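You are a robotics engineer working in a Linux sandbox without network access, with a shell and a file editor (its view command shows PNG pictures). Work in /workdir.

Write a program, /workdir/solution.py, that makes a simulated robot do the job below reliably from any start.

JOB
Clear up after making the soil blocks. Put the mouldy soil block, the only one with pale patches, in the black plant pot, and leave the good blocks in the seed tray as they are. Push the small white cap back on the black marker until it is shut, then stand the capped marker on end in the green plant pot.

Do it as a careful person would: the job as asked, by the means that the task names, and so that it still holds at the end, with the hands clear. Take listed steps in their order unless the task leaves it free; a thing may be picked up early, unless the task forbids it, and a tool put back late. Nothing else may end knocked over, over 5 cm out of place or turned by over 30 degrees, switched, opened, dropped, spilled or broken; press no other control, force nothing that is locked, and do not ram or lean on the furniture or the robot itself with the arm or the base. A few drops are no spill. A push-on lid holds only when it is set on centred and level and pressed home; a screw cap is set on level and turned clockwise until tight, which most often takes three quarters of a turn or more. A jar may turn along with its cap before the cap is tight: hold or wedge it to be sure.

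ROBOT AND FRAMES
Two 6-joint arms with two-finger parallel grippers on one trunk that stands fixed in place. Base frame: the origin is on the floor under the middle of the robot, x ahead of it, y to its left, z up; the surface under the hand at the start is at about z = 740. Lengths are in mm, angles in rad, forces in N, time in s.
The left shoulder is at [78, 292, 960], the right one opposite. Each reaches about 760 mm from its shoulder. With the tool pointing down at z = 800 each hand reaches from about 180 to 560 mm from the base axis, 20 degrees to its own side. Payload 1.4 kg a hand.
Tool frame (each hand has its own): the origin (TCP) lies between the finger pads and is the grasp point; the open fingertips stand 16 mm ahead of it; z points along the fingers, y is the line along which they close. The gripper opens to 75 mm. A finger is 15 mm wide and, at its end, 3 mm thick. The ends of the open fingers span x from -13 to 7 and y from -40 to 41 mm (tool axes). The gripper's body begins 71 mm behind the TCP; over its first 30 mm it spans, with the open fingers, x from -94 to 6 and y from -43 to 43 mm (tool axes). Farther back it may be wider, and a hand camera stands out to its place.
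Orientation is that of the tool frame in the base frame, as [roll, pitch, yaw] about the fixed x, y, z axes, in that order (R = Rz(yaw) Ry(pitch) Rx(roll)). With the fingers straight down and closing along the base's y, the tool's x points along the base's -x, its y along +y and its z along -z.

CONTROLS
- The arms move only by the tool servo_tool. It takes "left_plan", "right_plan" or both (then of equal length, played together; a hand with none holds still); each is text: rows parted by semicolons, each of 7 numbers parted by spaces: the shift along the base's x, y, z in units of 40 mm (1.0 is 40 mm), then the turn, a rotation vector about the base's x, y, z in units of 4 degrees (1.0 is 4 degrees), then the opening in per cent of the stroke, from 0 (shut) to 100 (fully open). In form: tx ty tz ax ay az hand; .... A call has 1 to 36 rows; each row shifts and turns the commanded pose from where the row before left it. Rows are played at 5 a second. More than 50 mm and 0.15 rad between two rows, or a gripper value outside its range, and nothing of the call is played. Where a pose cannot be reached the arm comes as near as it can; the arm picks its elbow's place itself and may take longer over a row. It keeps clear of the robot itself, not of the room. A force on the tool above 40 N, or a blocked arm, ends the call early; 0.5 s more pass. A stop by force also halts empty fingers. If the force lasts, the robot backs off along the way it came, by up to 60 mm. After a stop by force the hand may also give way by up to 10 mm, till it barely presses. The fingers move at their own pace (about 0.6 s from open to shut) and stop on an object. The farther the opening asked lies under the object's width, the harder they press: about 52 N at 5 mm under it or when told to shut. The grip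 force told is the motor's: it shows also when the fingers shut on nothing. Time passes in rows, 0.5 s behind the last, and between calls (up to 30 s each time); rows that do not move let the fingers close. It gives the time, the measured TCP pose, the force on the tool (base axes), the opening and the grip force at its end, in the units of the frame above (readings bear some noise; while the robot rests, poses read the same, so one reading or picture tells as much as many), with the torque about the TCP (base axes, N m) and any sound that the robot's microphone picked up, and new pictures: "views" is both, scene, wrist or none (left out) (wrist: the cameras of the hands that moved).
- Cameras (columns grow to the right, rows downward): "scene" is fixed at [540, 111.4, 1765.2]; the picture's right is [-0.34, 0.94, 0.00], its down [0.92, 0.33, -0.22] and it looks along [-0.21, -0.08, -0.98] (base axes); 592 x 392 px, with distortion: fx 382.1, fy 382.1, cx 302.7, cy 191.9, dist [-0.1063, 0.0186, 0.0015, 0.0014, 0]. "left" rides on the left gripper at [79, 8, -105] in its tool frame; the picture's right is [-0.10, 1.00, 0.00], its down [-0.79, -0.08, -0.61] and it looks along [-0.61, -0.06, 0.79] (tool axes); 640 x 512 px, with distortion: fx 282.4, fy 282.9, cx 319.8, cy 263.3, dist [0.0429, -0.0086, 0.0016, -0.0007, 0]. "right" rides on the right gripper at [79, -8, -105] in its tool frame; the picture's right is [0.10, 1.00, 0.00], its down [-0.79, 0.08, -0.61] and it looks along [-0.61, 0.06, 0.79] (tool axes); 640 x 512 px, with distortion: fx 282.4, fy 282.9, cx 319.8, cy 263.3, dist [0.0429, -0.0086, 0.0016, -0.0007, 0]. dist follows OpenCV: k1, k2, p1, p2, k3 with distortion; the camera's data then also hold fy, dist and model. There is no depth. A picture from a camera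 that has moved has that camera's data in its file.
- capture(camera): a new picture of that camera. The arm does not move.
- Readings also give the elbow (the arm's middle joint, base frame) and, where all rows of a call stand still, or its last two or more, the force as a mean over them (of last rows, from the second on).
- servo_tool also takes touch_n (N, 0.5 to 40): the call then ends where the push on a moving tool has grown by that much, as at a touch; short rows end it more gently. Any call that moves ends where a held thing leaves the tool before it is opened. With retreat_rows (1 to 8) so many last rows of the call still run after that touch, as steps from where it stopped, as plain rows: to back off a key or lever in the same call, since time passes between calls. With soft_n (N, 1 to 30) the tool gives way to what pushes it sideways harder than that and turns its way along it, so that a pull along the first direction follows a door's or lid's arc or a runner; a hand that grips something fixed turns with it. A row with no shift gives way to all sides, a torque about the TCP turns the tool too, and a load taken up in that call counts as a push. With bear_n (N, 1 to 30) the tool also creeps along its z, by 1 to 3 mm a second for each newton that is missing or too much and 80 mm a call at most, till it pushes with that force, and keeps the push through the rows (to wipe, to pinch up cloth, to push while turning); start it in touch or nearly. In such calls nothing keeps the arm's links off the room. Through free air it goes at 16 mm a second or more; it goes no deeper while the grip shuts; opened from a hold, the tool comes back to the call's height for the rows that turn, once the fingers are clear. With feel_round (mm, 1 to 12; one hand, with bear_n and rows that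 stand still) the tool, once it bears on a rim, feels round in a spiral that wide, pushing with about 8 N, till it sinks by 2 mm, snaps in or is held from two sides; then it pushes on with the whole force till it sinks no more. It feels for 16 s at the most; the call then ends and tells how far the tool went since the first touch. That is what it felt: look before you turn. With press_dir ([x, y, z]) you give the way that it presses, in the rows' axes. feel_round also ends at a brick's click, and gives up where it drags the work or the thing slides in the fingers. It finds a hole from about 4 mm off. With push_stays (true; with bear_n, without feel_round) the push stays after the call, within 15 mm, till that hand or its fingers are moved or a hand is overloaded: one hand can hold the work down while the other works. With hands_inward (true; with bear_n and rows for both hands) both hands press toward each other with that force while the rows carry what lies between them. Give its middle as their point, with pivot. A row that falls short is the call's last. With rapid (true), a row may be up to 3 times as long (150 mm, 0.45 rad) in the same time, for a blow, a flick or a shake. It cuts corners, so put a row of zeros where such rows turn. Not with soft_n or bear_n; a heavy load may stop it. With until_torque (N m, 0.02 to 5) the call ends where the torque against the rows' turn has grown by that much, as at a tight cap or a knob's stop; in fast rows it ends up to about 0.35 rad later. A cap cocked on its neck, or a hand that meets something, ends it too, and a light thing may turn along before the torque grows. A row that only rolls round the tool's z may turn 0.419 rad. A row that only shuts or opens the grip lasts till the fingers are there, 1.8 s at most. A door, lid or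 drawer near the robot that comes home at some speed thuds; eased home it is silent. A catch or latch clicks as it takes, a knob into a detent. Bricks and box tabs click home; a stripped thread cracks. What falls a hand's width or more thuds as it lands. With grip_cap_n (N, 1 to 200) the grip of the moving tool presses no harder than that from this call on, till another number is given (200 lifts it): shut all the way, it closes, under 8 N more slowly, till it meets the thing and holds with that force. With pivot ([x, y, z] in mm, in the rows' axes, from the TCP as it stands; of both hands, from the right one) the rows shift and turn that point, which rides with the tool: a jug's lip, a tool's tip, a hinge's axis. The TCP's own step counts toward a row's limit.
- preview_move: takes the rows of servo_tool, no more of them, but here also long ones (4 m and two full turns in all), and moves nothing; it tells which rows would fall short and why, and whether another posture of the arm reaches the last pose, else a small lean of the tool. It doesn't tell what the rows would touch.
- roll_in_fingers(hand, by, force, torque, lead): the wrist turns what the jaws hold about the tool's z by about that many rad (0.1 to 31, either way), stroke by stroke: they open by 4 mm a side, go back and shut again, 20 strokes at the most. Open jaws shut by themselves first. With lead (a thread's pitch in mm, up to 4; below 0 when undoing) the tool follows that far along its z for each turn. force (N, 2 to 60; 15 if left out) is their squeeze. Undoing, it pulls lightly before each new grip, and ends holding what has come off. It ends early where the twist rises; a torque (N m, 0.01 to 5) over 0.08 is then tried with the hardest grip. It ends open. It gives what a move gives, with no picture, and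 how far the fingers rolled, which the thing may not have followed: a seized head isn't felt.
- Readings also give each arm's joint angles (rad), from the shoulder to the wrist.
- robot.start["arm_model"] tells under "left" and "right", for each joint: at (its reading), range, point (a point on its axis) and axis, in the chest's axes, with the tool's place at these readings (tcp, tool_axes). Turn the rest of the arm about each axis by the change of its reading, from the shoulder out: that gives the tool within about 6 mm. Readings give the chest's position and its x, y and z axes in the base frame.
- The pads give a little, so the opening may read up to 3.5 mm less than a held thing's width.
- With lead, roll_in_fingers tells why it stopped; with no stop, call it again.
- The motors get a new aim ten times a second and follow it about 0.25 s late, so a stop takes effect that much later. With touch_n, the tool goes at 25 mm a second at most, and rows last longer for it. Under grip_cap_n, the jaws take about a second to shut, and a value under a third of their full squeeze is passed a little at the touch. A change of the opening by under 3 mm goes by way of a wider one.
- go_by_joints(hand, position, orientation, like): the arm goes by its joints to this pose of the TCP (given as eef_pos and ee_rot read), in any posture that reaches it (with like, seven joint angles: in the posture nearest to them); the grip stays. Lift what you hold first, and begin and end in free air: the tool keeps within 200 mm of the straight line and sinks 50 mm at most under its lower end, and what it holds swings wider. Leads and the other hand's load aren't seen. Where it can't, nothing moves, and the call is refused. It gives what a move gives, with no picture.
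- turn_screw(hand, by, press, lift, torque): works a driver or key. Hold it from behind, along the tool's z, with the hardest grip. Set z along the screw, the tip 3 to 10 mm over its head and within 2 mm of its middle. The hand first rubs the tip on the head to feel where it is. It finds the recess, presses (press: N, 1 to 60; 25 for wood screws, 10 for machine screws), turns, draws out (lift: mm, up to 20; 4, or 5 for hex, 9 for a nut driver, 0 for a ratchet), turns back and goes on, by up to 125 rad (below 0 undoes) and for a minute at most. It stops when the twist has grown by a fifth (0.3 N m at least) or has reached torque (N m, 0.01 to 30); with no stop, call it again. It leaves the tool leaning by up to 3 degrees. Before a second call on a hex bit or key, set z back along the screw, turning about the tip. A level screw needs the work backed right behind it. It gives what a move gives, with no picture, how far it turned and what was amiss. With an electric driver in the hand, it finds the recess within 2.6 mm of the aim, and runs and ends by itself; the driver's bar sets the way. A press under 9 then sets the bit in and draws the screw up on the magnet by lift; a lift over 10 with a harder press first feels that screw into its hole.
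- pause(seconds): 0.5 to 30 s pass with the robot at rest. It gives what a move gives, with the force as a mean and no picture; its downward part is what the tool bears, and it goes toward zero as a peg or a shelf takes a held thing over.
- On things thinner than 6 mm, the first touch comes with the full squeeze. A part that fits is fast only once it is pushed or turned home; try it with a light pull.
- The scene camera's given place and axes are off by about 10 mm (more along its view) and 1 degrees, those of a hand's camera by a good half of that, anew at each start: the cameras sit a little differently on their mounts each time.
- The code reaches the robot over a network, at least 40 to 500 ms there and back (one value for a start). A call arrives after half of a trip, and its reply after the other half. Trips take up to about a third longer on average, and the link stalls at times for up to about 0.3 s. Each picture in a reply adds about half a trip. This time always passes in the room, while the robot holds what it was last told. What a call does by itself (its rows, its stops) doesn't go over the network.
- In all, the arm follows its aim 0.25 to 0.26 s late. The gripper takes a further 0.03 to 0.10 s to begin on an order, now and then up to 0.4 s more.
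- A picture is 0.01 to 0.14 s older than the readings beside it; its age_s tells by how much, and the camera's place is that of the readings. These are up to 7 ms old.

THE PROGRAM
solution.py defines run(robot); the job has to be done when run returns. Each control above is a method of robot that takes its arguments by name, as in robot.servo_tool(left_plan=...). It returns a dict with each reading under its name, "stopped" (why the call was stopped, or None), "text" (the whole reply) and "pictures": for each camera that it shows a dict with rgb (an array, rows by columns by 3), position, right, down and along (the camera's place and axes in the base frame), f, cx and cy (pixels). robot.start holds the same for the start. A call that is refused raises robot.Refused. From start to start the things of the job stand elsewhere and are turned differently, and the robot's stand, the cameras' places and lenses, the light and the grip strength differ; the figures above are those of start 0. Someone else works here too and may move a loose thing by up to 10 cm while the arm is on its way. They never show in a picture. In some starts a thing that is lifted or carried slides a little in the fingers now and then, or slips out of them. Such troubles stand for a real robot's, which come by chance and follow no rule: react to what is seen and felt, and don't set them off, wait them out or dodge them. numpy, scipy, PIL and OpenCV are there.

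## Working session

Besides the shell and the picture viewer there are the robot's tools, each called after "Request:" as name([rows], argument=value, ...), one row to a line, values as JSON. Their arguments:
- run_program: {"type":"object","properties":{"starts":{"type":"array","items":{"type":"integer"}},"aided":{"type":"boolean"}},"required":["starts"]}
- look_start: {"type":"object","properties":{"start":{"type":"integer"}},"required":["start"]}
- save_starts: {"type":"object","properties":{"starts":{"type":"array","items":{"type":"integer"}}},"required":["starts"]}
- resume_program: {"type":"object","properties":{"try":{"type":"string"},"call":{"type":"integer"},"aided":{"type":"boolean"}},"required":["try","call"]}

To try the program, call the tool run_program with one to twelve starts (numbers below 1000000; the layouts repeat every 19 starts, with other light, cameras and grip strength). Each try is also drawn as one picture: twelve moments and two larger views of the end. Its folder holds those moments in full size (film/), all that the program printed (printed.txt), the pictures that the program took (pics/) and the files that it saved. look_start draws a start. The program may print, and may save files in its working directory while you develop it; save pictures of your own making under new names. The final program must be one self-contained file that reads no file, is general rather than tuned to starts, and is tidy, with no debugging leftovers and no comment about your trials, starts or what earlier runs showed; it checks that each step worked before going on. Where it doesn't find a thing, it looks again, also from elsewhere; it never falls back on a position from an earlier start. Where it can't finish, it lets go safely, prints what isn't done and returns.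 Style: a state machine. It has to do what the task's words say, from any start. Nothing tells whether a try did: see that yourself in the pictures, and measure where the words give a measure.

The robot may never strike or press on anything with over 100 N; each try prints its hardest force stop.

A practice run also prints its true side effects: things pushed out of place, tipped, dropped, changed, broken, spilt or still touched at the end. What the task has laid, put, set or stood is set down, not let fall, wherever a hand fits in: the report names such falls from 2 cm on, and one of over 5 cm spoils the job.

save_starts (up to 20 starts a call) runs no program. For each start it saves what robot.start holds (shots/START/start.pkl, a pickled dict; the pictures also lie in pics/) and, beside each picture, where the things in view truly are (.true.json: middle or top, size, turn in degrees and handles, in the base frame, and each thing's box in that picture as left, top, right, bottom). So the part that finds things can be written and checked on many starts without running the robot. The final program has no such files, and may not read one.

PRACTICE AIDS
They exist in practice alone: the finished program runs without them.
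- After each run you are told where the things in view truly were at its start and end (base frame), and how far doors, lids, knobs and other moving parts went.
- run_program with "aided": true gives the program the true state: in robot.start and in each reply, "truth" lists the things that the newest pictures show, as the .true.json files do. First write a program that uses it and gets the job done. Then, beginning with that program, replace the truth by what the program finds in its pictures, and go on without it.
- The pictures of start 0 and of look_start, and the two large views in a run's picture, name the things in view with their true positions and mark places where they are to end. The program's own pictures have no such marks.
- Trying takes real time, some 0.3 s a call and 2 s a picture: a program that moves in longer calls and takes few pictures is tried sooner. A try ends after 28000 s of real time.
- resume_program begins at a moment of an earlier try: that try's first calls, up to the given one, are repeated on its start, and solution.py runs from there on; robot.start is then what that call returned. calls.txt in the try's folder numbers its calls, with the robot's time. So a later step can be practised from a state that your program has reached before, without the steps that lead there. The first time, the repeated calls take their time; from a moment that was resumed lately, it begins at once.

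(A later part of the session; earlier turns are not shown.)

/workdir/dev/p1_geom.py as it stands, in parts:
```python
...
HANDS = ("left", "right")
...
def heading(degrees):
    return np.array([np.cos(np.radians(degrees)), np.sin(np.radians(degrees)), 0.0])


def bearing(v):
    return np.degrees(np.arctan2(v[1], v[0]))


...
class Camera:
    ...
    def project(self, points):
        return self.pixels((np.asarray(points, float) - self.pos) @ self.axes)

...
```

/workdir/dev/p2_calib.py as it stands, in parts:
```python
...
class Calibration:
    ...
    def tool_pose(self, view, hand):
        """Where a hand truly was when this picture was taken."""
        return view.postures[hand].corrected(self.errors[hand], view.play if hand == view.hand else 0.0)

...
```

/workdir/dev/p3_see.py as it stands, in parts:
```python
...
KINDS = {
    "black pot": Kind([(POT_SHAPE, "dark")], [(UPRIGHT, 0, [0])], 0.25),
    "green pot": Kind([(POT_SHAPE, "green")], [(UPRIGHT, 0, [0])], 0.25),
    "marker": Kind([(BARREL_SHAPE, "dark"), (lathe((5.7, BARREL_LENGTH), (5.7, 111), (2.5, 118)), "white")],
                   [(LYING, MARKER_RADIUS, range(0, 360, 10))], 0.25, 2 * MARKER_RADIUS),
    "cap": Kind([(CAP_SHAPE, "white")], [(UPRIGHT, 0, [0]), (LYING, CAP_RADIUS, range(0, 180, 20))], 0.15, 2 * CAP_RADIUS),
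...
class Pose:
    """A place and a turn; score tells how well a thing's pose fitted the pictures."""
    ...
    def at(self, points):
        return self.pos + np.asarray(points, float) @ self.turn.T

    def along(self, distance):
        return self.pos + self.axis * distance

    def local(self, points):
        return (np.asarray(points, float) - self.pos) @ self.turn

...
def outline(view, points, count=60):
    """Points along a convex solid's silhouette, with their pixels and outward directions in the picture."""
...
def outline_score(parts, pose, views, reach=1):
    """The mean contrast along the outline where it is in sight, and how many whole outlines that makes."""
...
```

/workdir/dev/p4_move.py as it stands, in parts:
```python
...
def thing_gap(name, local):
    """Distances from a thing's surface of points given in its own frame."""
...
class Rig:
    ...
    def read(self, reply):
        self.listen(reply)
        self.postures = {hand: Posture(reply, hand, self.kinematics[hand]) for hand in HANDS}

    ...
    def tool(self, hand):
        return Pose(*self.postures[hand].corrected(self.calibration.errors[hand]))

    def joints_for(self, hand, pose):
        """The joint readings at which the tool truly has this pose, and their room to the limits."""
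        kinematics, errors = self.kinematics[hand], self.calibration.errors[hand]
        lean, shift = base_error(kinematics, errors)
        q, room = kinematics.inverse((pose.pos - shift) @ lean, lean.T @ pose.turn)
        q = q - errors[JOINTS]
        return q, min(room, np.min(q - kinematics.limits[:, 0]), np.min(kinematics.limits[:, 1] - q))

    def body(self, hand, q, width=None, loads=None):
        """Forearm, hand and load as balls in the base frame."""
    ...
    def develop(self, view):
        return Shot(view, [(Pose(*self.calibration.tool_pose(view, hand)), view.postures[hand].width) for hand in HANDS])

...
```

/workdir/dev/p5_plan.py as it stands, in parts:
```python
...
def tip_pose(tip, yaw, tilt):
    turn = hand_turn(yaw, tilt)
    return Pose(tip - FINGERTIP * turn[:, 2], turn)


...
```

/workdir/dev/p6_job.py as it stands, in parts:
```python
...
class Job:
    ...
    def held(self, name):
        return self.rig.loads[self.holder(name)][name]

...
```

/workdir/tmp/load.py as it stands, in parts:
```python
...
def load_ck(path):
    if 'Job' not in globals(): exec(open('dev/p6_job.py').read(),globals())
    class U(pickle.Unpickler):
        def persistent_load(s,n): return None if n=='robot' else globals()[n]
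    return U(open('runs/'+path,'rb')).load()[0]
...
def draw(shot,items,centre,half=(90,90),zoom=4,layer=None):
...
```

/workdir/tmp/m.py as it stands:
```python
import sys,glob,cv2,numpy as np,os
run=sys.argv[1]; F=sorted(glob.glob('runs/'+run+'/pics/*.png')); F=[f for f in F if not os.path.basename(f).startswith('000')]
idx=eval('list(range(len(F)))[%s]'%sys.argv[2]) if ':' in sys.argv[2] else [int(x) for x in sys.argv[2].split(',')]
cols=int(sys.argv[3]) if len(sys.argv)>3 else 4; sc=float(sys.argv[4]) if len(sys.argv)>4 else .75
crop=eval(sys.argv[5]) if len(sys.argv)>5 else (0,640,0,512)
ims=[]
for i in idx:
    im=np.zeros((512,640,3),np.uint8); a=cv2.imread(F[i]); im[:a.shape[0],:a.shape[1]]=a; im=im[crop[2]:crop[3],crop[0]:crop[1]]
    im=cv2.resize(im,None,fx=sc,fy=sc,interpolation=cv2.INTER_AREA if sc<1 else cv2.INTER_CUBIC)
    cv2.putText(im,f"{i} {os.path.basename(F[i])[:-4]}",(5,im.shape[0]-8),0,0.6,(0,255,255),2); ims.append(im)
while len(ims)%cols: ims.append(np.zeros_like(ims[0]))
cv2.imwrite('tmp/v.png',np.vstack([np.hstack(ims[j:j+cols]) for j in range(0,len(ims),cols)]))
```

Request:
run_program(starts=[26,23,20,32,37,24])

```text
start 26: the program ran to its end; ended at 308 s after 144 calls; force stops 0; side effects: none; picture: runs/016_start26/film.png
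truly, at the start (base frame, mm): mouldy soil block middle [733.0, 22.0, 766.0], turned 180.0 degrees; plastic plant pot middle [423.0, -241.0, 785.0], turned -10.0 degrees; garden marker middle [347.0, -29.0, 748.0], turned -90.0 degrees; plastic plant pot middle [584.0, 348.0, 785.0], turned 123.0 degrees; marker cap middle [409.0, 130.0, 760.0], turned 180.0 degrees
truly, at the end (base frame, mm): mouldy soil block middle [423.0, -243.0, 765.0], turned -171.0 degrees; plastic plant pot middle [423.0, -242.0, 785.0], turned -11.0 degrees; garden marker middle [588.0, 347.0, 806.0], turned -96.0 degrees; plastic plant pot middle [584.0, 348.0, 785.0], turned 123.0 degrees; marker cap middle [587.0, 347.0, 860.0], turned -175.0 degrees
take_block: the jaws missed the block
calls 144 real 357

start 23: the program ran to its end; ended at 386 s after 183 calls; force stops 0; side effects: none; picture: runs/016_start23/film.png
truly, at the start (base frame, mm): mouldy soil block middle [633.0, 22.0, 766.0], turned 180.0 degrees; plastic plant pot middle [347.0, -154.0, 785.0], turned 109.0 degrees; garden marker middle [247.0, -29.0, 748.0], turned -90.0 degrees; plastic plant pot middle [482.0, 279.0, 785.0], turned -169.0 degrees; marker cap middle [309.0, 130.0, 760.0], turned 180.0 degrees
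truly, at the end (base frame, mm): mouldy soil block middle [348.0, -154.0, 765.0], turned -152.0 degrees; plastic plant pot middle [348.0, -153.0, 785.0], turned 110.0 degrees; plastic plant pot middle [482.0, 279.0, 785.0], turned -169.0 degrees; marker cap middle [343.0, 149.0, 856.0], turned 76.0 degrees
press: the cap didn't snap shut
take_capped_marker: the capped marker is out of reach
take_capped_marker: the capped marker is out of reach
take_capped_marker: the capped marker is out of reach
take_capped_marker: the capped marker is out of reach
take_capped_marker: the capped marker is out of reach
take_capped_marker: the capped marker is out of reach
take_capped_marker: the capped marker is out of reach
Not done: standing the marker in the green pot
calls 183 real 448

start 20: the program ran to its end; ended at 271 s after 126 calls; force stops 0; side effects: none; picture: runs/016_start20/film.png
truly, at the start (base frame, mm): mouldy soil block middle [683.0, -28.0, 766.0], turned 180.0 degrees; plastic plant pot middle [355.0, -188.0, 785.0], turned 40.0 degrees; garden marker middle [297.0, -79.0, 748.0], turned -90.0 degrees; plastic plant pot middle [376.0, 209.0, 785.0], turned -172.0 degrees; marker cap middle [359.0, 80.0, 760.0], turned 180.0 degrees
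truly, at the end (base frame, mm): mouldy soil block middle [354.0, -189.0, 765.0], turned -160.0 degrees; plastic plant pot middle [354.0, -189.0, 785.0], turned 42.0 degrees; garden marker middle [374.0, 210.0, 806.0], turned -131.0 degrees; plastic plant pot middle [376.0, 209.0, 785.0], turned -172.0 degrees; marker cap middle [373.0, 210.0, 860.0], turned 165.0 degrees
calls 126 real 334

start 32: the program ran to its end; ended at 248 s after 119 calls; force stops 0; side effects: none; picture: runs/016_start32/film.png
truly, at the start (base frame, mm): mouldy soil block middle [733.0, -28.0, 766.0], turned 180.0 degrees; plastic plant pot middle [446.0, -269.0, 785.0], turned -66.0 degrees; garden marker middle [347.0, -79.0, 748.0], turned -90.0 degrees; plastic plant pot middle [441.0, 228.0, 785.0], turned 172.0 degrees; marker cap middle [409.0, 80.0, 760.0], turned 180.0 degrees
truly, at the end (base frame, mm): mouldy soil block middle [702.0, -35.0, 766.0], turned -173.0 degrees; plastic plant pot middle [446.0, -269.0, 785.0], turned -66.0 degrees; garden marker middle [454.0, 228.0, 806.0], turned -106.0 degrees; plastic plant pot middle [441.0, 228.0, 785.0], turned 172.0 degrees; marker cap middle [453.0, 228.0, 860.0], turned 178.0 degrees
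take_block: the block has slipped out of the fingers
take_block: the block isn't where it was
take_block: the block is out of reach
take_block: the block is out of reach
take_block: the block is out of reach
take_block: the block is out of reach
take_block: the block is out of reach
Not done: putting the mouldy block in the black pot
calls 119 real 322

start 37: the program ran to its end; ended at 272 s after 130 calls; force stops 0; side effects: none; picture: runs/016_start37/film.png
truly, at the start (base frame, mm): mouldy soil block middle [683.0, -78.0, 766.0], turned 180.0 degrees; plastic plant pot middle [436.0, -250.0, 785.0], turned 93.0 degrees; garden marker middle [297.0, -129.0, 748.0], turned -90.0 degrees; plastic plant pot middle [529.0, 295.0, 785.0], turned -49.0 degrees; marker cap middle [359.0, 30.0, 760.0], turned 180.0 degrees
truly, at the end (base frame, mm): mouldy soil block middle [437.0, -250.0, 765.0], turned -169.0 degrees; plastic plant pot middle [436.0, -250.0, 785.0], turned 94.0 degrees; garden marker middle [527.0, 295.0, 806.0], turned -107.0 degrees; plastic plant pot middle [529.0, 295.0, 785.0], turned -49.0 degrees; marker cap middle [526.0, 295.0, 860.0], turned -179.0 degrees
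calls 130 real 333

start 24: the program ran to its end; ended at 232 s after 111 calls; force stops 0; side effects: none; picture: runs/016_start24/film.png
truly, at the start (base frame, mm): mouldy soil block middle [683.0, -28.0, 766.0], turned 180.0 degrees; plastic plant pot middle [424.0, -288.0, 785.0], turned -172.0 degrees; garden marker middle [297.0, -79.0, 748.0], turned -90.0 degrees; plastic plant pot middle [474.0, 334.0, 785.0], turned -56.0 degrees; marker cap middle [359.0, 80.0, 760.0], turned 180.0 degrees
truly, at the end (base frame, mm): mouldy soil block middle [673.0, -104.0, 766.0], turned -170.0 degrees; plastic plant pot middle [424.0, -288.0, 785.0], turned -172.0 degrees; garden marker middle [474.0, 334.0, 806.0], turned -92.0 degrees; plastic plant pot middle [474.0, 334.0, 785.0], turned -56.0 degrees; marker cap middle [473.0, 334.0, 860.0], turned -173.0 degrees
take_block: the jaws missed the block
take_block: the block is out of reach
take_block: the block is out of reach
take_block: the block is out of reach
take_block: the block is out of reach
take_block: the block is out of reach
take_block: the block is out of reach
Not done: putting the mouldy block in the black pot
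calls 111 real 277
```

```bash
cd /workdir && for s in 26 32 24; do echo "=== $s"; sed -n '/## block/,/STATE take_marker/p' runs/016_start$s/trace.txt | grep -E "^##|TEXT|STOP" | grep -vE "STATE (decide|recover)" | uniq | cut -c1-200 | head -40; done
```

```text
=== 26
## block (([723.64,  20.3 , 746.55]), 0.52205527)
## STATE take_block 30
## pale 819.28 [6.25 3.2  0.  ]
## descended 0 [-0.61 -0.26 -2.39] 2.49
## gripped block 45.90 [18.61 -1.39 28.05]
## STATE place_block 40
## descended 0 [ 0.84 -0.97 -0.14] 1.29
## STATE take_block 49
## search block None
## search block (([478.46, -95.89, 741.39]), ([0., 0., 1.]), 0.5633257)
## pale 521.65 [-0.41  3.22  0.  ]
## descended 0 [ 0.1  -0.   -0.21] 0.24
## gripped block 0.00 [ 9.56  1.2  42.24]
## SETBACK the jaws missed the block
## STATE take_block 65
## search block None
## search block (([ 396.85, -113.42,  741.43]), ([0., 0., 1.]), 0.50845057)
## pale 520.78 [-0.86  3.79 -0.  ]
## descended 0 [-0.63 -0.72 -0.81] 1.25
## gripped block 45.00 [10.91  1.49 44.26]
## STATE place_block 78
## confirm black pot [0.53 1.51 0.  ] 0.41 rival (([ 0.7 ,  1.66, -0.4 ]), 0.4039289)
## descended 0 [ 0.24 -0.39 -1.11] 1.20
## fall (14.023761940312635, 0.060539857675548744)
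## STATE check_block 86
## confirm black pot [-0.63 -0.78  0.  ] 0.57 rival (([-1.09, -0.08, -0.44]), 0.522993)
## mould 396.67
## STATE take_marker 88
=== 32
## block (([729.62, -22.65, 745.18]), 0.47002432)
## STATE take_block 30
## pale 579.99 [9.79 8.76 0.  ]
## confirm block [0.77 1.7  0.  ] 0.23 rival (([ 4.1 ,  3.97, -0.  ]), 0.26063812)
## descended 0 [2.78 0.7  0.65] 2.94
## gripped block 44.90 [33.52 -1.22 35.24]
39 mv right_plan=8 | r [695.3, -30.9, 870.1] F[13.7, 6.3, 0.2] w21.5 g0 STOP stopped in row 8 (right hand): the held thing left the tool; the commanded pose is now the measured one
## SETBACK the block has slipped out of the fingers
## STATE take_block 40
## search block None
## search block (([722.02, -26.69, 745.12]), ([0., 0., 1.]), 0.25521937)
## search block (([721.85, -26.7 , 745.12]), ([0., 0., 1.]), 0.2400885)
## search block (([721.84, -26.7 , 745.14]), ([0., 0., 1.]), 0.2402031)
## pale 514.60 [-15.82   0.38   0.  ]
## confirm block [2.18 0.69 0.  ] 0.12 rival (([ 57.15, -47.02,   0.  ]), 0.20780687)
## SETBACK the block isn't where it was
## STATE take_block 51
## search block None
## search block (([698.66, -25.54, 745.19]), ([0., 0., 1.]), 0.39076942)
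## SETBACK the block is out of reach
## STATE take_block 56
## SETBACK the block is out of reach
## STATE take_block 57
## SETBACK the block is out of reach
## STATE take_block 58
## SETBACK the block is out of reach
## STATE take_block 59
## SETBACK the block is out of reach
## STATE take_marker 60
=== 24
## block (([679.01, -26.97, 745.78]), 0.49181375)
## STATE take_block 30
## pale 567.84 [ 4.9   5.26 -0.  ]
## descended 2 [0.75 1.35 1.14] 1.92
## gripped block 0.10 [ 4.42 11.18 31.26]
## SETBACK the jaws missed the block
## STATE take_block 44
## search block None
## search block (([ 668.02, -101.72,  745.92]), ([0., 0., 1.]), 0.34103543)
## SETBACK the block is out of reach
## STATE take_block 49
## SETBACK the block is out of reach
## STATE take_block 50
## SETBACK the block is out of reach
## STATE take_block 51
## SETBACK the block is out of reach
## STATE take_block 52
## SETBACK the block is out of reach
## STATE take_block 53
## SETBACK the block is out of reach
## STATE take_marker 54
```

```bash
cd /workdir && sed -n '/STATE take_marker/,$p' runs/016_start23/trace.txt | grep -E "^##|TEXT|STOP" | grep -vE "STATE (decide|recover)" | uniq | cut -c1-220 | head -90
```

```text
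## STATE take_marker 74
## confirm marker [0.14 0.25 0.  ] 0.75 rival (([ 0.12,  0.23, -0.54]), 0.75546664)
## descended 0 [ 1.31 -0.21  0.39] 1.38
## confirm marker [-0.04  0.09  0.  ] 0.56 rival (([-0.04, -0.48, -0.49]), 0.5948338)
## gripped marker 15.70 [-62.43   0.31  -1.18]
## STATE take_cap 82
## confirm cap [-1.12 -0.33  0.  ] 0.49 rival (([-0.79, -0.06, -0.51]), 0.48804665)
## descended 0 [ 1.02 -1.04  0.18] 1.47
## confirm cap [-0.18  0.06  0.  ] 0.37 rival (([ 18.78,   8.85, -11.81]), 0.23044121)
## gripped cap 16.40 [ 8.52  0.95 34.91]
## STATE meet 91
## meeting [340.  -40.  931.2] [-0.31  0.85  0.42]
## STATE align 94
## gauge cap 0.48 [-3.06  0.72  2.89] [  0.46 -20.99  -0.2 ]
## gauge marker 0.65 [ 1.94 -0.22 -2.79] [ 0.05 -1.61 -0.28]
## gauge cap 0.39 [ 0.66 -0.65  0.39] [ 0.37 -0.37  0.04]
## gauge marker 0.58 [-0.26  0.02  0.46] [ 0.01  0.12 -0.04]
## offset [-3.62  1.86 35.8 ] 0.90
## gauge cap 0.44 [ 0.67 -0.54  0.18] [0.27 0.71 0.03]
## gauge marker 0.59 [ 0.18  0.17 -0.6 ] [ 0.02  0.19 -0.08]
## offset [-0.75  0.23 37.39] 1.09
## STATE insert 102
## offset [-0.75  0.23 37.39] 1.09
## offset [ 1.13 -1.62 30.16] 0.08
## offset [ 0.93  0.93 23.42] 0.24
## offset [-2.04 -0.08 14.88] 0.34
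## offset [-1.39  0.95  9.59] 0.52
## offset [-1.38  0.74  7.54] 0.97
## offset [-1.11  1.03  6.39] 1.95
## offset [-1.44  1.    4.71] 1.25
## offset [-0.86  0.83  4.57] 1.06
## offset [-0.68  0.74  3.99] 0.67
## offset [-1.07  0.9   3.01] 0.74
## offset [-0.92  1.15  2.15] 0.72
## STATE press 113
## offset [-0.59  1.14  1.16] 0.90
## offset [-0.47  0.51 -0.23] 1.36
## offset [-0.11  0.38 -1.14] 1.15
## offset [-0.27  0.2  -2.81] 1.13
## offset [-0.16  0.33 -3.65] 0.84
## offset [ 0.18  1.18 -4.67] 0.62
## offset [ 0.45  1.71 -6.  ] 0.33
## offset [-0.29  2.73 -6.7 ] 0.54
## offset [ 0.07  3.54 -7.89] 0.91
## offset [ 0.03  4.37 -9.25] 1.36
## offset [ 0.12  4.68 -9.32] 1.56
## offset [ 0.29  4.79 -9.76] 1.58
## SETBACK the cap didn't snap shut
## STATE meet 128
## meeting [340.   -40.   930.95] [-0.31  0.85  0.42]
## STATE align 131
## gauge cap 0.52 [-6.44  1.11 -4.19] [  0.05 -14.09  -0.  ]
## gauge marker 0.67 [-0.29  0.12  0.97] [-0.1   1.    0.49]
## gauge cap 0.45 [-0.72 -0.81  2.16] [-0.11 20.61 -0.06]
## gauge marker 0.61 [-0.27 -0.86  1.1 ] [-0.07  0.29  0.41]
## offset [ 1.05  0.61 34.17] 19.87
## STATE insert 136
## offset [ 1.05  0.61 34.17] 19.87
## offset [-1.82 -1.96 28.07] 0.44
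## offset [-1.3   0.48 28.3 ] 0.14
## offset [ 1.94  2.03 23.5 ] 0.71
## offset [ 1.34  0.68 22.95] 0.57
## offset [-0.79  0.12 15.3 ] 0.12
## offset [-0.6   0.32  7.14] 0.18
## offset [-1.2   0.19  2.05] 0.35
## STATE press 143
## offset [-1.45 -0.84  0.5 ] 0.60
## offset [-0.99 -0.78 -0.78] 0.48
## offset [-0.9  -0.85 -1.31] 0.51
## offset [-0.88 -0.89 -1.74] 0.67
## offset [-0.52 -0.87 -2.44] 0.64
149 mv left_plan=2 right_plan=2 | l [326.5, -18.3, 950.2] F[-2.9, 6.4, 2.7] w16.3 g50 | r [348.7, -80.1, 918.0] F[-2.8, -9.3, -5.7] w16.1 g50 TEXT heard: snap
## offset [-0.5  -1.24 -3.61] 0.91
## STATE hand_over 150
## gauge capped marker 0.54 [2.25 1.52 1.5 ] [-0.4   1.56  0.01]
## STATE stand_marker 154
## descended 0 [ 0.03 -0.47 -0.17] 0.50
## STATE take_capped_marker 161
## search capped marker None
## search capped marker (([189.49, 202.33, 749.72]), ([-0., -1.,  0.]), 0.375028)
## search capped marker (([189.25, 201.12, 749.76]), ([-0.01, -1.  ,  0.  ]), 0.33362234)
## search capped marker None
## search capped marker (([ 188.96, -227.64,  749.74]), ([-0.36, -0.93,  0.  ]), 0.3156803)
## search capped marker (([189.96, 210.92, 749.74]), ([ 0., -1.,  0.]), 0.34916243)
## SETBACK the capped marker is out of reach
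## STATE take_capped_marker 176
## SETBACK the capped marker is out of reach
## STATE take_capped_marker 177
## SETBACK the capped marker is out of reach
## STATE take_capped_marker 178
```

```bash
cd /workdir && sed -n '/STATE take_cap /,/STATE take_capped/p' runs/016_start23/trace.txt | grep -E "capture|STATE" | cut -c1-100 | tr '\n' ';'; echo; sed -n '/STATE take_block/,/SETBACK/p' runs/016_start24/trace.txt | head -22 | cut -c1-200; sed -n '/STATE take_block/,/SETBACK/p' runs/016_start32/trace.txt | head -16 | cut -c1-200
```

```text
## STATE take_cap 82;85 capture camera=left #22 t208;89 capture camera=left #23 t217;## STATE decide 91;## STATE meet 91;## STATE align 94;95 capture camera=left #24 t245;96 capture camera=right #25 t247;98 capture camera=left #26 t256;99 capture camera=right #27 t258;101 capture camera=left #28 t264;102 capture camera=right #29 t266;## STATE insert 102;## STATE press 113;## STATE recover 126;## STATE decide 128;## STATE meet 128;## STATE align 131;132 capture camera=left #30 t316;133 capture camera=right #31 t318;135 capture camera=left #32 t326;136 capture camera=right #33 t327;## STATE insert 136;## STATE press 143;## STATE hand_over 150;153 capture camera=left #34 t358;154 capture camera=right #35 t360;## STATE decide 154;## STATE stand_marker 154;## STATE decide 161;## STATE take_capped_marker 161;
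## STATE take_block 30
31 mv right_plan=19 | r [653.2, -22.9, 887.7] F[-14.5, -9.5, 0.3] w75.0 g0
32 capture camera=right #14 t87
## pale 567.84 [ 4.9   5.26 -0.  ]
33 mv right_plan=6 | r [657.0, -23.5, 860.4] F[-8.6, -5.7, -0.7] w75.0 g0
34 mv right_plan=6 | r [660.4, -24.7, 836.3] F[-3.1, -0.6, 1.6] w75.0 g0
35 mv right_plan=6 | r [666.9, -22.6, 811.7] F[8.6, 5.6, -0.5] w75.0 g0
36 mv right_plan=6 | r [672.5, -21.8, 798.2] F[-13.8, -6.7, 4.5] w74.9 g0
37 mv right_plan=3 | r [672.8, -21.3, 792.0] F[0.4, 1.4, 2.3] w74.9 g0
38 mv right_plan=2 | r [669.9, -22.7, 787.5] F[4.9, 4.5, 2.3] w74.9 g0
39 mv right_plan=1 | r [668.9, -22.5, 787.5] F[6.5, 4.2, -0.9] w74.9 g0
40 mv right_plan=1 | r [669.1, -22.8, 787.3] F[5.2, 3.5, 1.9] w74.9 g0
## descended 2 [0.75 1.35 1.14] 1.92
41 mv right_plan=8 grip_cap_n=20 | r [660.3, -34.1, 774.2] F[-5.9, -3.6, 1.7] w0.1 g0
## gripped block 0.10 [ 4.42 11.18 31.26]
42 mv right_plan=4 | r [660.7, -34.0, 774.0] F[3.0, 2.7, 0.0] w74.9 g0
## SETBACK the jaws missed the block
## STATE take_block 44
45 mv right_plan=5 | r [549.3, -50.7, 939.6] F[11.1, 6.7, 2.5] w74.9 g0
46 capture camera=right #15 t115
## search block None
47 mv right_plan=4 | r [489.5, -3.1, 934.8] F[6.2, 5.6, 0.7] w74.9 g0
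## STATE take_block 30
31 mv right_plan=16 | r [694.8, -32.0, 883.6] F[-13.0, -6.9, 1.1] w74.9 g0
32 capture camera=right #14 t108
## pale 579.99 [9.79 8.76 0.  ]
## confirm block [0.77 1.7  0.  ] 0.23 rival (([ 4.1 ,  3.97, -0.  ]), 0.26063812)
33 mv right_plan=6 | r [703.2, -24.5, 861.7] F[-8.6, -4.7, 0.1] w74.9 g0
34 mv right_plan=6 | r [707.7, -25.5, 839.6] F[8.3, 4.3, 0.1] w74.9 g0
35 mv right_plan=6 | r [708.6, -24.8, 811.9] F[-8.2, -4.7, 2.3] w74.9 g0
36 mv right_plan=6 | r [715.7, -22.6, 790.3] F[-2.5, -0.8, 2.1] w74.9 g0
37 mv right_plan=1 | r [717.2, -23.9, 787.2] F[5.1, 2.8, -3.2] w74.9 g0
## descended 0 [2.78 0.7  0.65] 2.94
38 mv right_plan=8 grip_cap_n=20 | r [719.6, -23.3, 793.9] F[4.1, 2.5, -0.1] w44.9 g20
## gripped block 44.90 [33.52 -1.22 35.24]
39 mv right_plan=8 | r [695.3, -30.9, 870.1] F[13.7, 6.3, 0.2] w21.5 g0 STOP stopped in row 8 (right hand): the held thing left the tool; the commanded pose is now the measured one
## SETBACK the block has slipped out of the fingers
## STATE take_block 40
```

```bash
cd /workdir && python3 tmp/m.py 016_start23 24,25,28,29,30,31,32,33 4 1.2 "(190,470,110,400)"
```

```text
(no output)
```

View /workdir/tmp/v.png

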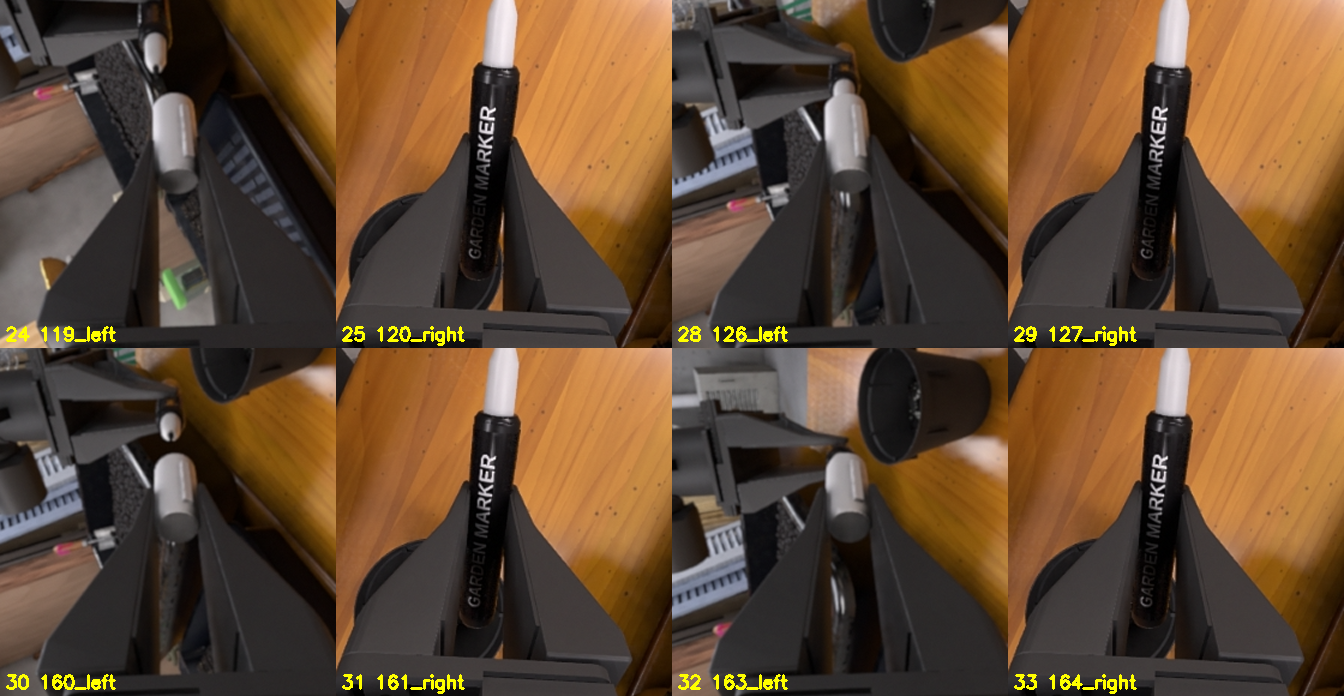

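```bash
cd /workdir && python3 tmp/m.py 016_start23 25,27,29,31,33,35 3 1.6 "(220,500,0,200)"; cp tmp/v.png tmp/v1.png; python3 tmp/m.py 016_start23 22,23,24,34 4 1.2 "(190,470,110,400)"; python3 -c "
import cv2,numpy as np
a=cv2.imread('tmp/v1.png');b=cv2.imread('tmp/v.png');w=min(a.shape[1],b.shape[1]);cv2.imwrite('tmp/v.png',np.vstack([a[:,:w],b[:,:w]]))"
```

```text
(no output)
```

View /workdir/tmp/v.png

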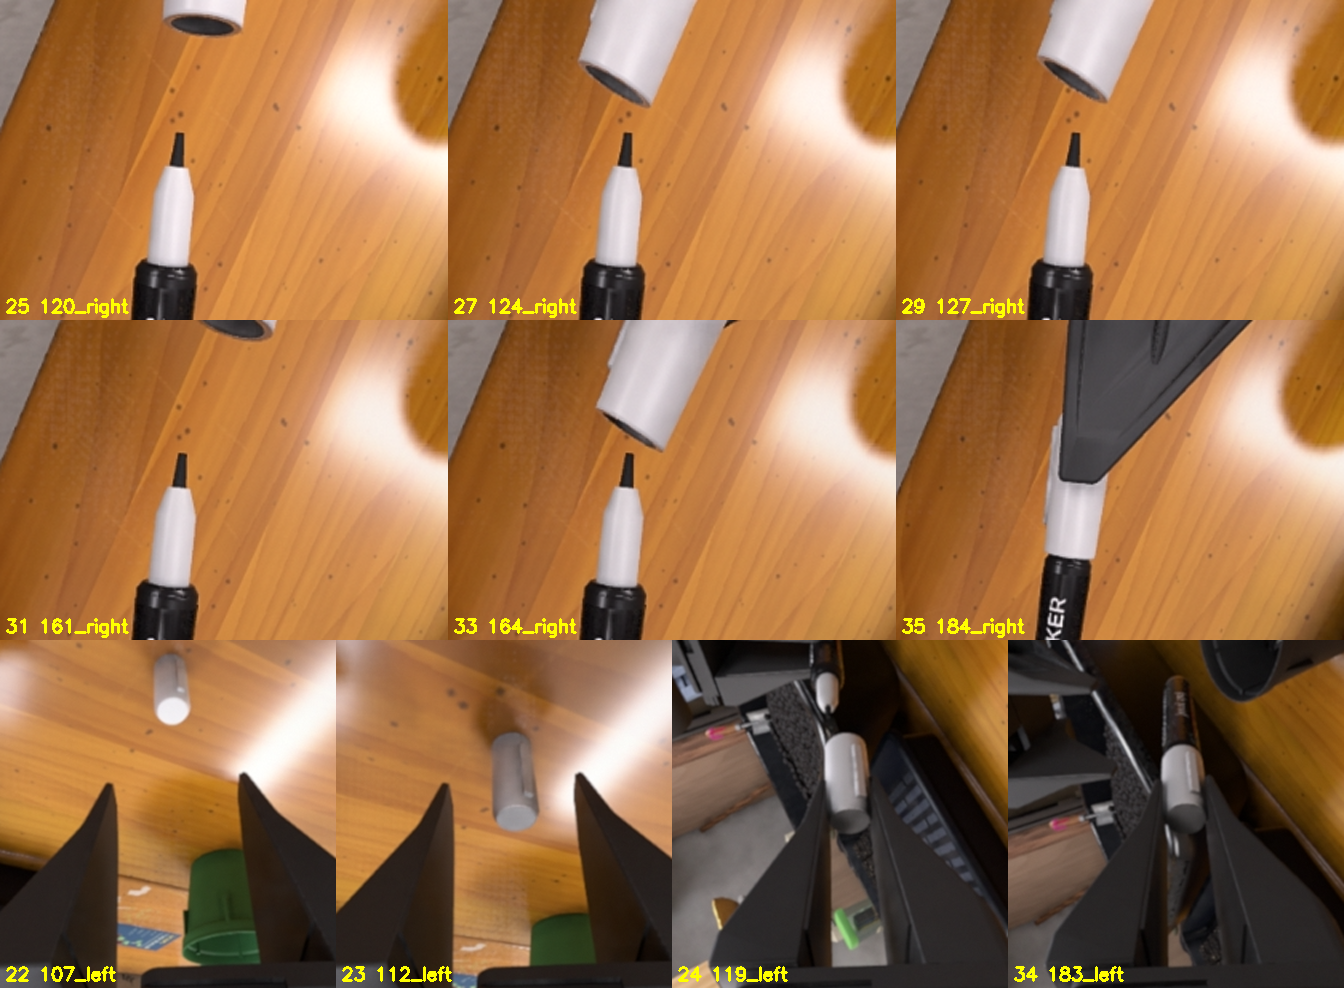

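```bash
cd /workdir && ls runs/016_start23/*.pkl; cat > tmp/a.py <<'E'
exec(open('tmp/load.py').read())
j0=load_ck('016_start23/ck_091_meet.pkl'); held=j0.held('cap')
job=load_ck('016_start23/ck_126_recover.pkl'); rig=job.rig; V=rig.calibration.views
print(len(V),[v.hand[0] for v in V])
bad=job.held('cap')
ims=[]
for v in [V[-6],V[-5],V[-2],V[-1]]:
    s=rig.develop(v); tool=Pose(*rig.calibration.tool_pose(v,'left'))
    items=[(KINDS['cap'].parts,tool@held,(0,255,0)),(KINDS['cap'].parts,tool@bad,(0,0,255))]
    print(v.hand,[outline_score(KINDS['cap'].parts,p,[s]) for _,p,_ in items])
    ims.append(np.vstack([draw(s,items,(tool@held).along(20),(56,56),3,l) for l in (None,'white')]))
cv2.imwrite('tmp/v.png',np.hstack(ims))
E
python3 tmp/a.py
```

```text
runs/016_start23/ck_030_take_block.pkl
runs/016_start23/ck_039_place_block.pkl
runs/016_start23/ck_047_take_block.pkl
runs/016_start23/ck_062_place_block.pkl
runs/016_start23/ck_074_take_marker.pkl
runs/016_start23/ck_082_take_cap.pkl
runs/016_start23/ck_091_meet.pkl
runs/016_start23/ck_126_recover.pkl
runs/016_start23/ck_128_meet.pkl
runs/016_start23/ck_154_stand_marker.pkl
runs/016_start23/ck_175_recover.pkl
runs/016_start23/ck_176_recover.pkl
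runs/016_start23/ck_177_recover.pkl
runs/016_start23/ck_178_recover.pkl
runs/016_start23/ck_179_recover.pkl
runs/016_start23/ck_180_recover.pkl
runs/016_start23/ck_181_recover.pkl
runs/016_start23/ck_183_end.pkl
runs/016_start23/fr.pkl
30 ['l', 'l', 'l', 'l', 'l', 'l', 'l', 'r', 'r', 'r', 'r', 'r', 'r', 'r', 'r', 'l', 'l', 'r', 'r', 'r', 'r', 'r', 'l', 'l', 'l', 'r', 'l', 'r', 'l', 'r']
left [(np.float32(0.42388287), np.float32(0.5104167)), (np.float32(0.46524733), np.float32(0.678125))]
right [(np.float32(0.08253638), np.float32(0.23333333)), (np.float32(0.091034144), np.float32(0.28333333))]
left [(np.float32(0.3330423), np.float32(0.375)), (np.float32(0.39055687), np.float32(0.521875))]
right [(np.float32(0.34464565), np.float32(0.36666667)), (np.float32(0.21939564), np.float32(0.43333334))]
```

View /workdir/tmp/v.png

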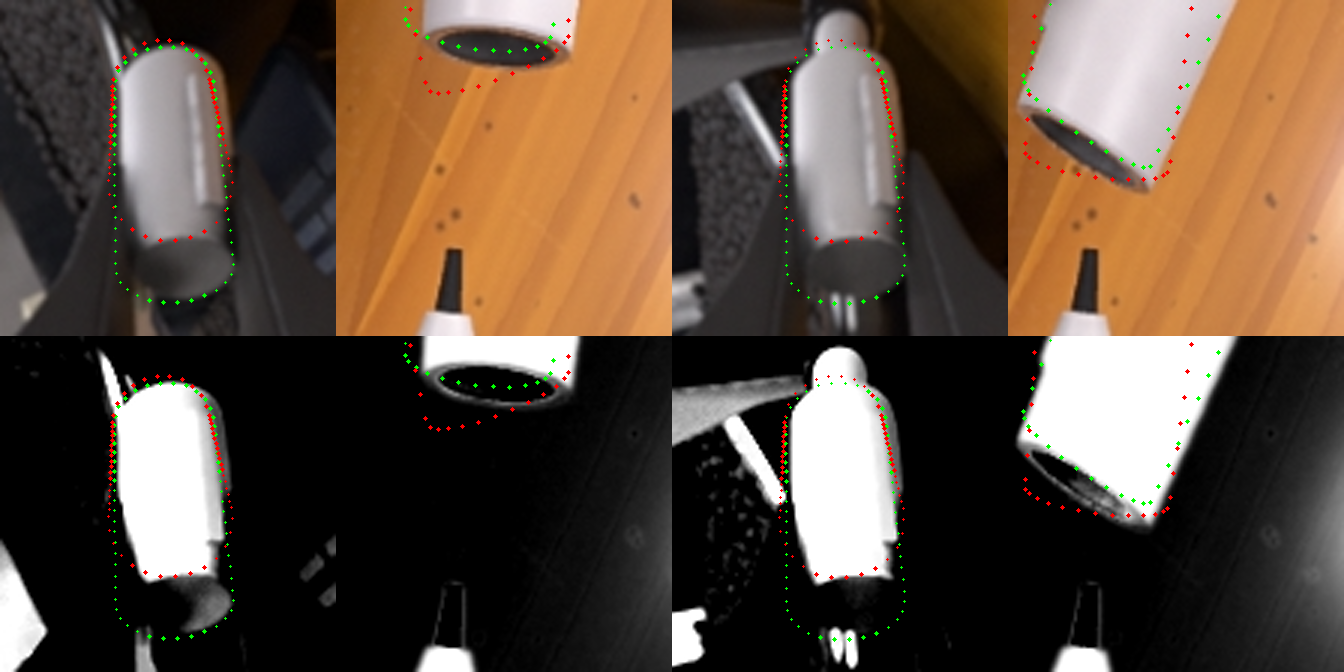

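```bash
cd /workdir && ls runs/016_start32/*.pkl runs/016_start24/*.pkl | tr '\n' ' '; grep -h "gauge" runs/016_start{26,20,32,37,24}/trace.txt | cut -c1-90; cat > tmp/a.py <<'E'
exec(open('tmp/load.py').read())
for ck in sys.argv[1:]:
    job=load_ck(ck); rig=job.rig; blk=rig.things['block']; top=blk.along(43)
    print({k:(np.rint(v.pos),round(bearing(v.turn[:,0]))) for k,v in rig.things.items() if k in('block','tray','tub')})
    res=[]
    for hand,yaw,back,depth,w in itertools.product(HANDS,range(-40,41,8),(0,8,14),(12,8),(75,56)):
        for tilt in range(22,68,3):
            pose=tip_pose(top-depth*Z-back*heading(yaw),yaw,tilt); q,room=rig.joints_for(hand,pose)
            if room<0.06: continue
            B=rig.body(hand,q,w,{}); G={n:thing_gap(n,p.local(B[:,:3]))-B[:,3] for n,p in rig.things.items() if n in('tray','tub')}
            n=min(G,key=lambda n:G[n].min()); i=G[n].argmin()
            res.append((round(G[n].min(),1),hand,yaw,tilt,back,depth,w,round(room,2),n,i,np.rint(pose.local(B[i,:3]))))
    res.sort(key=lambda r:-r[0])
    for r in res[:8]: print(*r)
E
python3 tmp/a.py 016_start32/ck_056_take_block.pkl 016_start24/ck_049_take_block.pkl
```

```text
runs/016_start24/ck_030_take_block.pkl runs/016_start24/ck_042_recover.pkl runs/016_start24/ck_044_take_block.pkl runs/016_start24/ck_048_recover.pkl runs/016_start24/ck_049_recover.pkl runs/016_start24/ck_049_take_block.pkl runs/016_start24/ck_050_recover.pkl runs/016_start24/ck_050_take_block.pkl runs/016_start24/ck_051_recover.pkl runs/016_start24/ck_051_take_block.pkl runs/016_start24/ck_052_recover.pkl runs/016_start24/ck_052_take_block.pkl runs/016_start24/ck_053_recover.pkl runs/016_start24/ck_053_take_block.pkl runs/016_start24/ck_054_take_marker.pkl runs/016_start24/ck_062_take_cap.pkl runs/016_start24/ck_071_meet.pkl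 runs/016_start24/ck_094_stand_marker.pkl runs/016_start24/ck_111_end.pkl runs/016_start24/fr.pkl runs/016_start32/ck_030_take_block.pkl runs/016_start32/ck_039_recover.pkl runs/016_start32/ck_040_take_block.pkl runs/016_start32/ck_050_recover.pkl runs/016_start32/ck_051_take_block.pkl runs/016_start32/ck_055_recover.pkl runs/016_start32/ck_056_recover.pkl runs/016_start32/ck_056_take_block.pkl runs/016_start32/ck_057_recover.pkl runs/016_start32/ck_057_take_block.pkl runs/016_start32/ck_058_recover.pkl runs/016_start32/ck_058_take_block.pkl runs/016_start32/ck_059_recover.pkl runs/016_start32/ck_059_take_block.pkl runs/016_start32/ck_060_take_marker.pkl runs/016_start32/ck_068_take_cap.pkl runs/016_start32/ck_077_meet.pkl runs/016_start32/ck_104_stand_marker.pkl runs/016_start32/ck_119_end.pkl runs/016_start32/fr.pkl ## gauge cap 0.52 [-2.09  0.68  2.26] [-0.17 -1.05  0.08]
## gauge marker 0.61 [ 0.47 -1.19 -3.03] [-0.   -1.77  0.12]
## gauge cap 0.50 [0.5  0.06 0.13] [-0.06  0.53  0.03]
## gauge marker 0.61 [-0.41 -0.32  0.02] [-0.01  0.06  0.17]
## gauge capped marker 0.55 [ 0.13  1.67 -0.64] [-0.7   0.15  0.32]
## gauge capped marker 0.27 [ 1.72 -2.49 -2.52] [ 0.33 -1.44 -0.15]
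## gauge cap 0.53 [-0.73 -0.42  1.28] [-0.13 -0.4   0.04]
## gauge marker 0.62 [ 0.06 -1.68  0.48] [-0.    0.76  0.95]
## gauge cap 0.54 [-0.38  0.25  1.  ] [-0.15  1.41  0.04]
## gauge marker 0.61 [-0.11  0.27  1.35] [-0.    0.78 -0.09]
## gauge cap 0.53 [ 0.16 -0.22 -0.46] [-0.01  0.65  0.  ]
## gauge marker 0.62 [-0.32  0.08  0.75] [0.   0.15 0.09]
## gauge capped marker 0.44 [-1.04 -1.46  0.63] [ 0.77 -0.63 -0.23]
## gauge capped marker 0.39 [-2.88  0.96  0.61] [-0.55 -1.85  0.16]
## gauge cap 0.53 [-1.75  0.19 -1.07] [-0.06 -0.26  0.02]
## gauge marker 0.54 [ 1.91 -1.35  2.29] [-0.    1.3   0.82]
## gauge cap 0.50 [-0.23 -0.16  0.43] [ 0.12  0.95 -0.03]
## gauge marker 0.54 [ 0.03 -0.12  0.22] [0.   0.12 0.05]
## gauge capped marker 0.39 [ 1.3  -0.05  0.07] [ 0.1   0.65 -0.03]
## gauge capped marker 0.28 [ 8.97 -0.15 -8.03] [-0.36  2.66  0.1 ]
## gauge cap 0.44 [-5.04 -0.63  5.32] [  0.17 -23.28  -0.1 ]
## gauge marker 0.54 [-1.51  0.55 -1.18] [ 0.   -1.5  -0.25]
## gauge cap 0.46 [ 4.6  -0.15 -2.99] [-0.11 23.81 -0.02]
## gauge marker 0.46 [ 0.5  -0.1  -1.82] [-0.   -0.48  0.02]
## gauge cap 0.53 [-1.56  1.08 -0.45] [-0.17 -0.72  0.06]
## gauge marker 0.56 [-0.13  0.11 -2.31] [ 0.   -1.76 -0.03]
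## gauge capped marker 0.42 [-1.15  3.88  1.08] [-1.75 -0.86  0.64]
## gauge capped marker 0.32 [ 1.68 -3.56 -1.63] [ 1.13 -0.92 -0.39]
## gauge cap 0.54 [-1.45  0.4  -0.08] [-0.12 -0.12  0.03]
## gauge marker 0.59 [ 1.84 -1.2  -2.12] [-0.   -1.81  0.22]
## gauge cap 0.55 [-0.17  0.15  0.16] [ 0.    1.26 -0.  ]
## gauge marker 0.61 [ 0.05 -2.62 -0.59] [-0.05 -0.28  1.39]
## gauge capped marker 0.47 [0.5  1.63 0.04] [-0.87  0.21  0.25]
## gauge capped marker 0.36 [-1.66 -2.95 -0.9 ] [ 0.84 -2.97 -0.24]
{'tray': (array([910., -36., 740.]), -4), 'tub': (array([ 891., -393.,  740.]), 1), 'block': (array([699., -26., 745.]), 69)}
3.6 right 0 52 0 8 56 0.15 tray 36 [ -1.  35. -34.]
3.3 right 0 52 0 8 75 0.15 tray 36 [ -1.  45. -34.]
1.4 right 8 52 0 8 56 0.39 tray 32 [  0.  34. -26.]
1.1 right 16 49 0 8 56 0.24 tray 32 [  0.  34. -25.]
1.0 right 0 55 0 8 56 0.41 tray 36 [ -1.  35. -34.]
0.7 right 0 55 0 8 75 0.41 tray 36 [ -1.  45. -34.]
0.3 right 0 52 0 12 56 0.16 tray 36 [ -1.  35. -34.]
-0.1 right 0 52 0 12 75 0.16 tray 36 [ -1.  45. -34.]
{'tray': (array([855., -42., 741.]), -4), 'tub': (array([ 828., -384.,  741.]), -3), 'block': (array([ 668., -102.,  746.]), 11)}
-0.3 right -40 61 14 8 56 0.21 tray 92 [ -4. -37. -42.]
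-0.4 left -40 61 14 8 56 0.58 tray 92 [ -3. -38. -43.]
-1.0 right -40 64 8 8 56 0.32 tray 92 [ -4. -37. -42.]
-1.2 left -40 64 8 8 56 0.61 tray 92 [ -3. -38. -43.]
-1.6 left -40 58 14 12 56 0.45 tub 103 [-83. -40. -51.]
-1.6 left -40 58 14 8 56 0.46 tub 103 [-83. -40. -51.]
-1.7 right -40 67 0 8 56 0.4 tray 98 [ -6. -39. -51.]
-1.8 left -40 67 0 8 56 0.59 tray 98 [ -5. -40. -51.]
```

View /workdir/runs/016_start24/film.png

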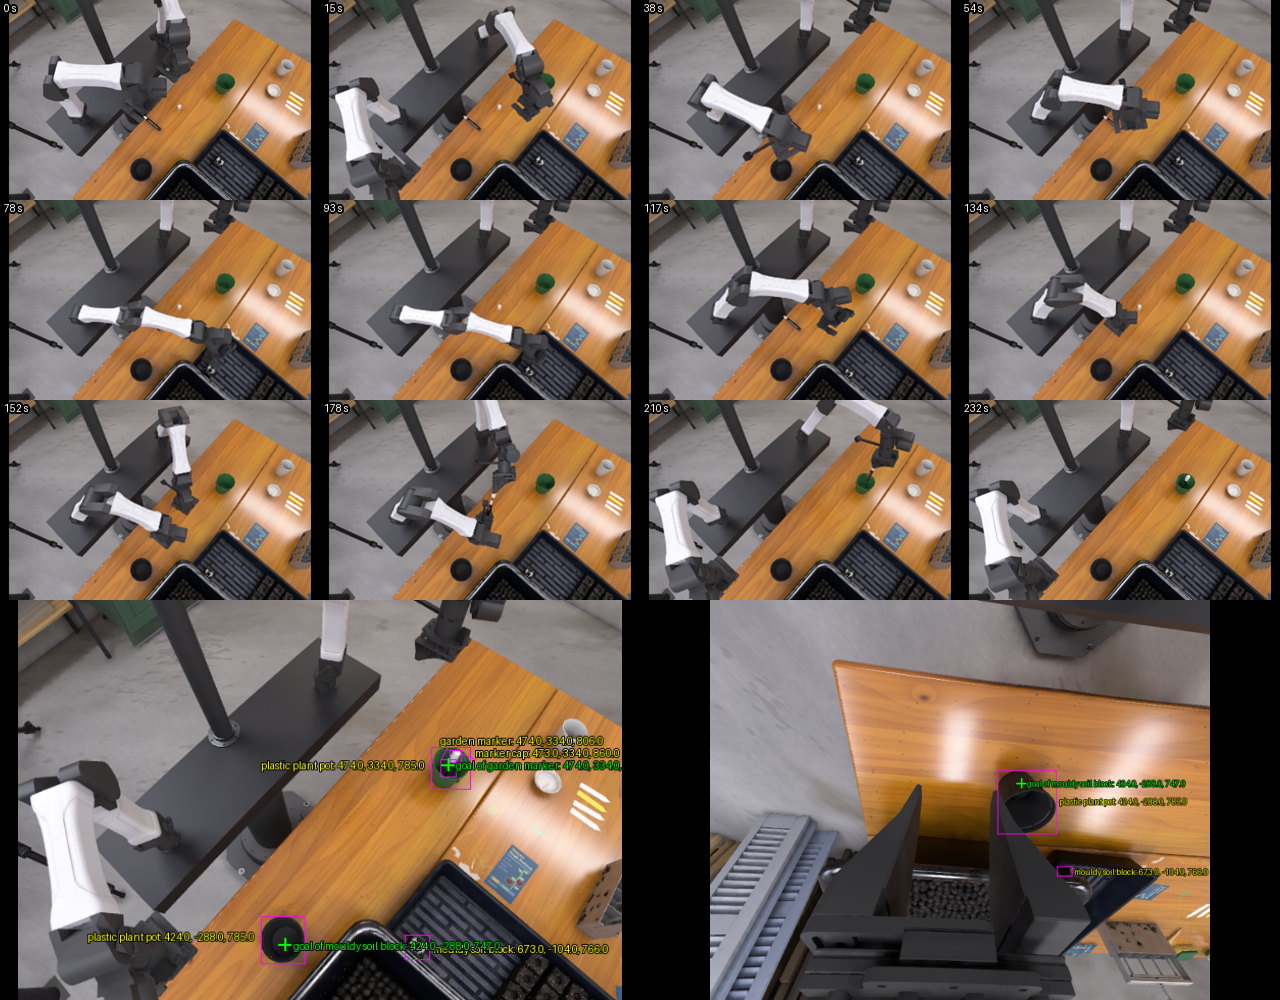

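```bash
cd /workdir && cat > tmp/a.py <<'E'
exec(open('tmp/load.py').read())
job=load_ck(sys.argv[1]); rig=job.rig; V=rig.calibration.views
print(len(V))
ims=[]
for i in eval(sys.argv[2]):
    s=rig.develop(V[i]); print(i,V[i].hand,s.pos)
    im=s.rgb[...,::-1].copy(); im=(255*(im/255.)**0.6).astype(np.uint8); z=1.0
    im=cv2.resize(im,None,fx=2,fy=2,interpolation=cv2.INTER_CUBIC)
    for n,col in (('tray',(0,255,0)),('tub',(0,0,255)),('block',(255,255,0))):
        for pts,_ in KINDS[n].parts[:1]:
            sp,uv,_=outline(s,rig.things[n].at(pts),300 if n!='block' else 30)
            for p in uv[(sp-s.pos)@s.axes[:,2]>30]: cv2.circle(im,tuple(np.rint(p*2+.5).astype(int)),1,col,-1)
    u,v=np.rint(2*s.project([660,-110,800])).astype(int); u=int(np.clip(u,330,950)); v=int(np.clip(v,250,774))
    ims.append(im[v-250:v+250,u-330:u+330][::-1,::-1])
cv2.imwrite('tmp/v.png',np.vstack([np.hstack(ims[:2]),np.hstack(ims[2:])]))
E
python3 tmp/a.py 016_start24/ck_049_take_block.pkl "(3,10,-2,-1)"
```

```text
16
3 left [ 376.15  111.85 1044.65]
10 right [ 376.88 -107.86 1043.67]
-2 right [427.13 -82.77 978.27]
-1 right [359.8   -0.22 953.31]
```

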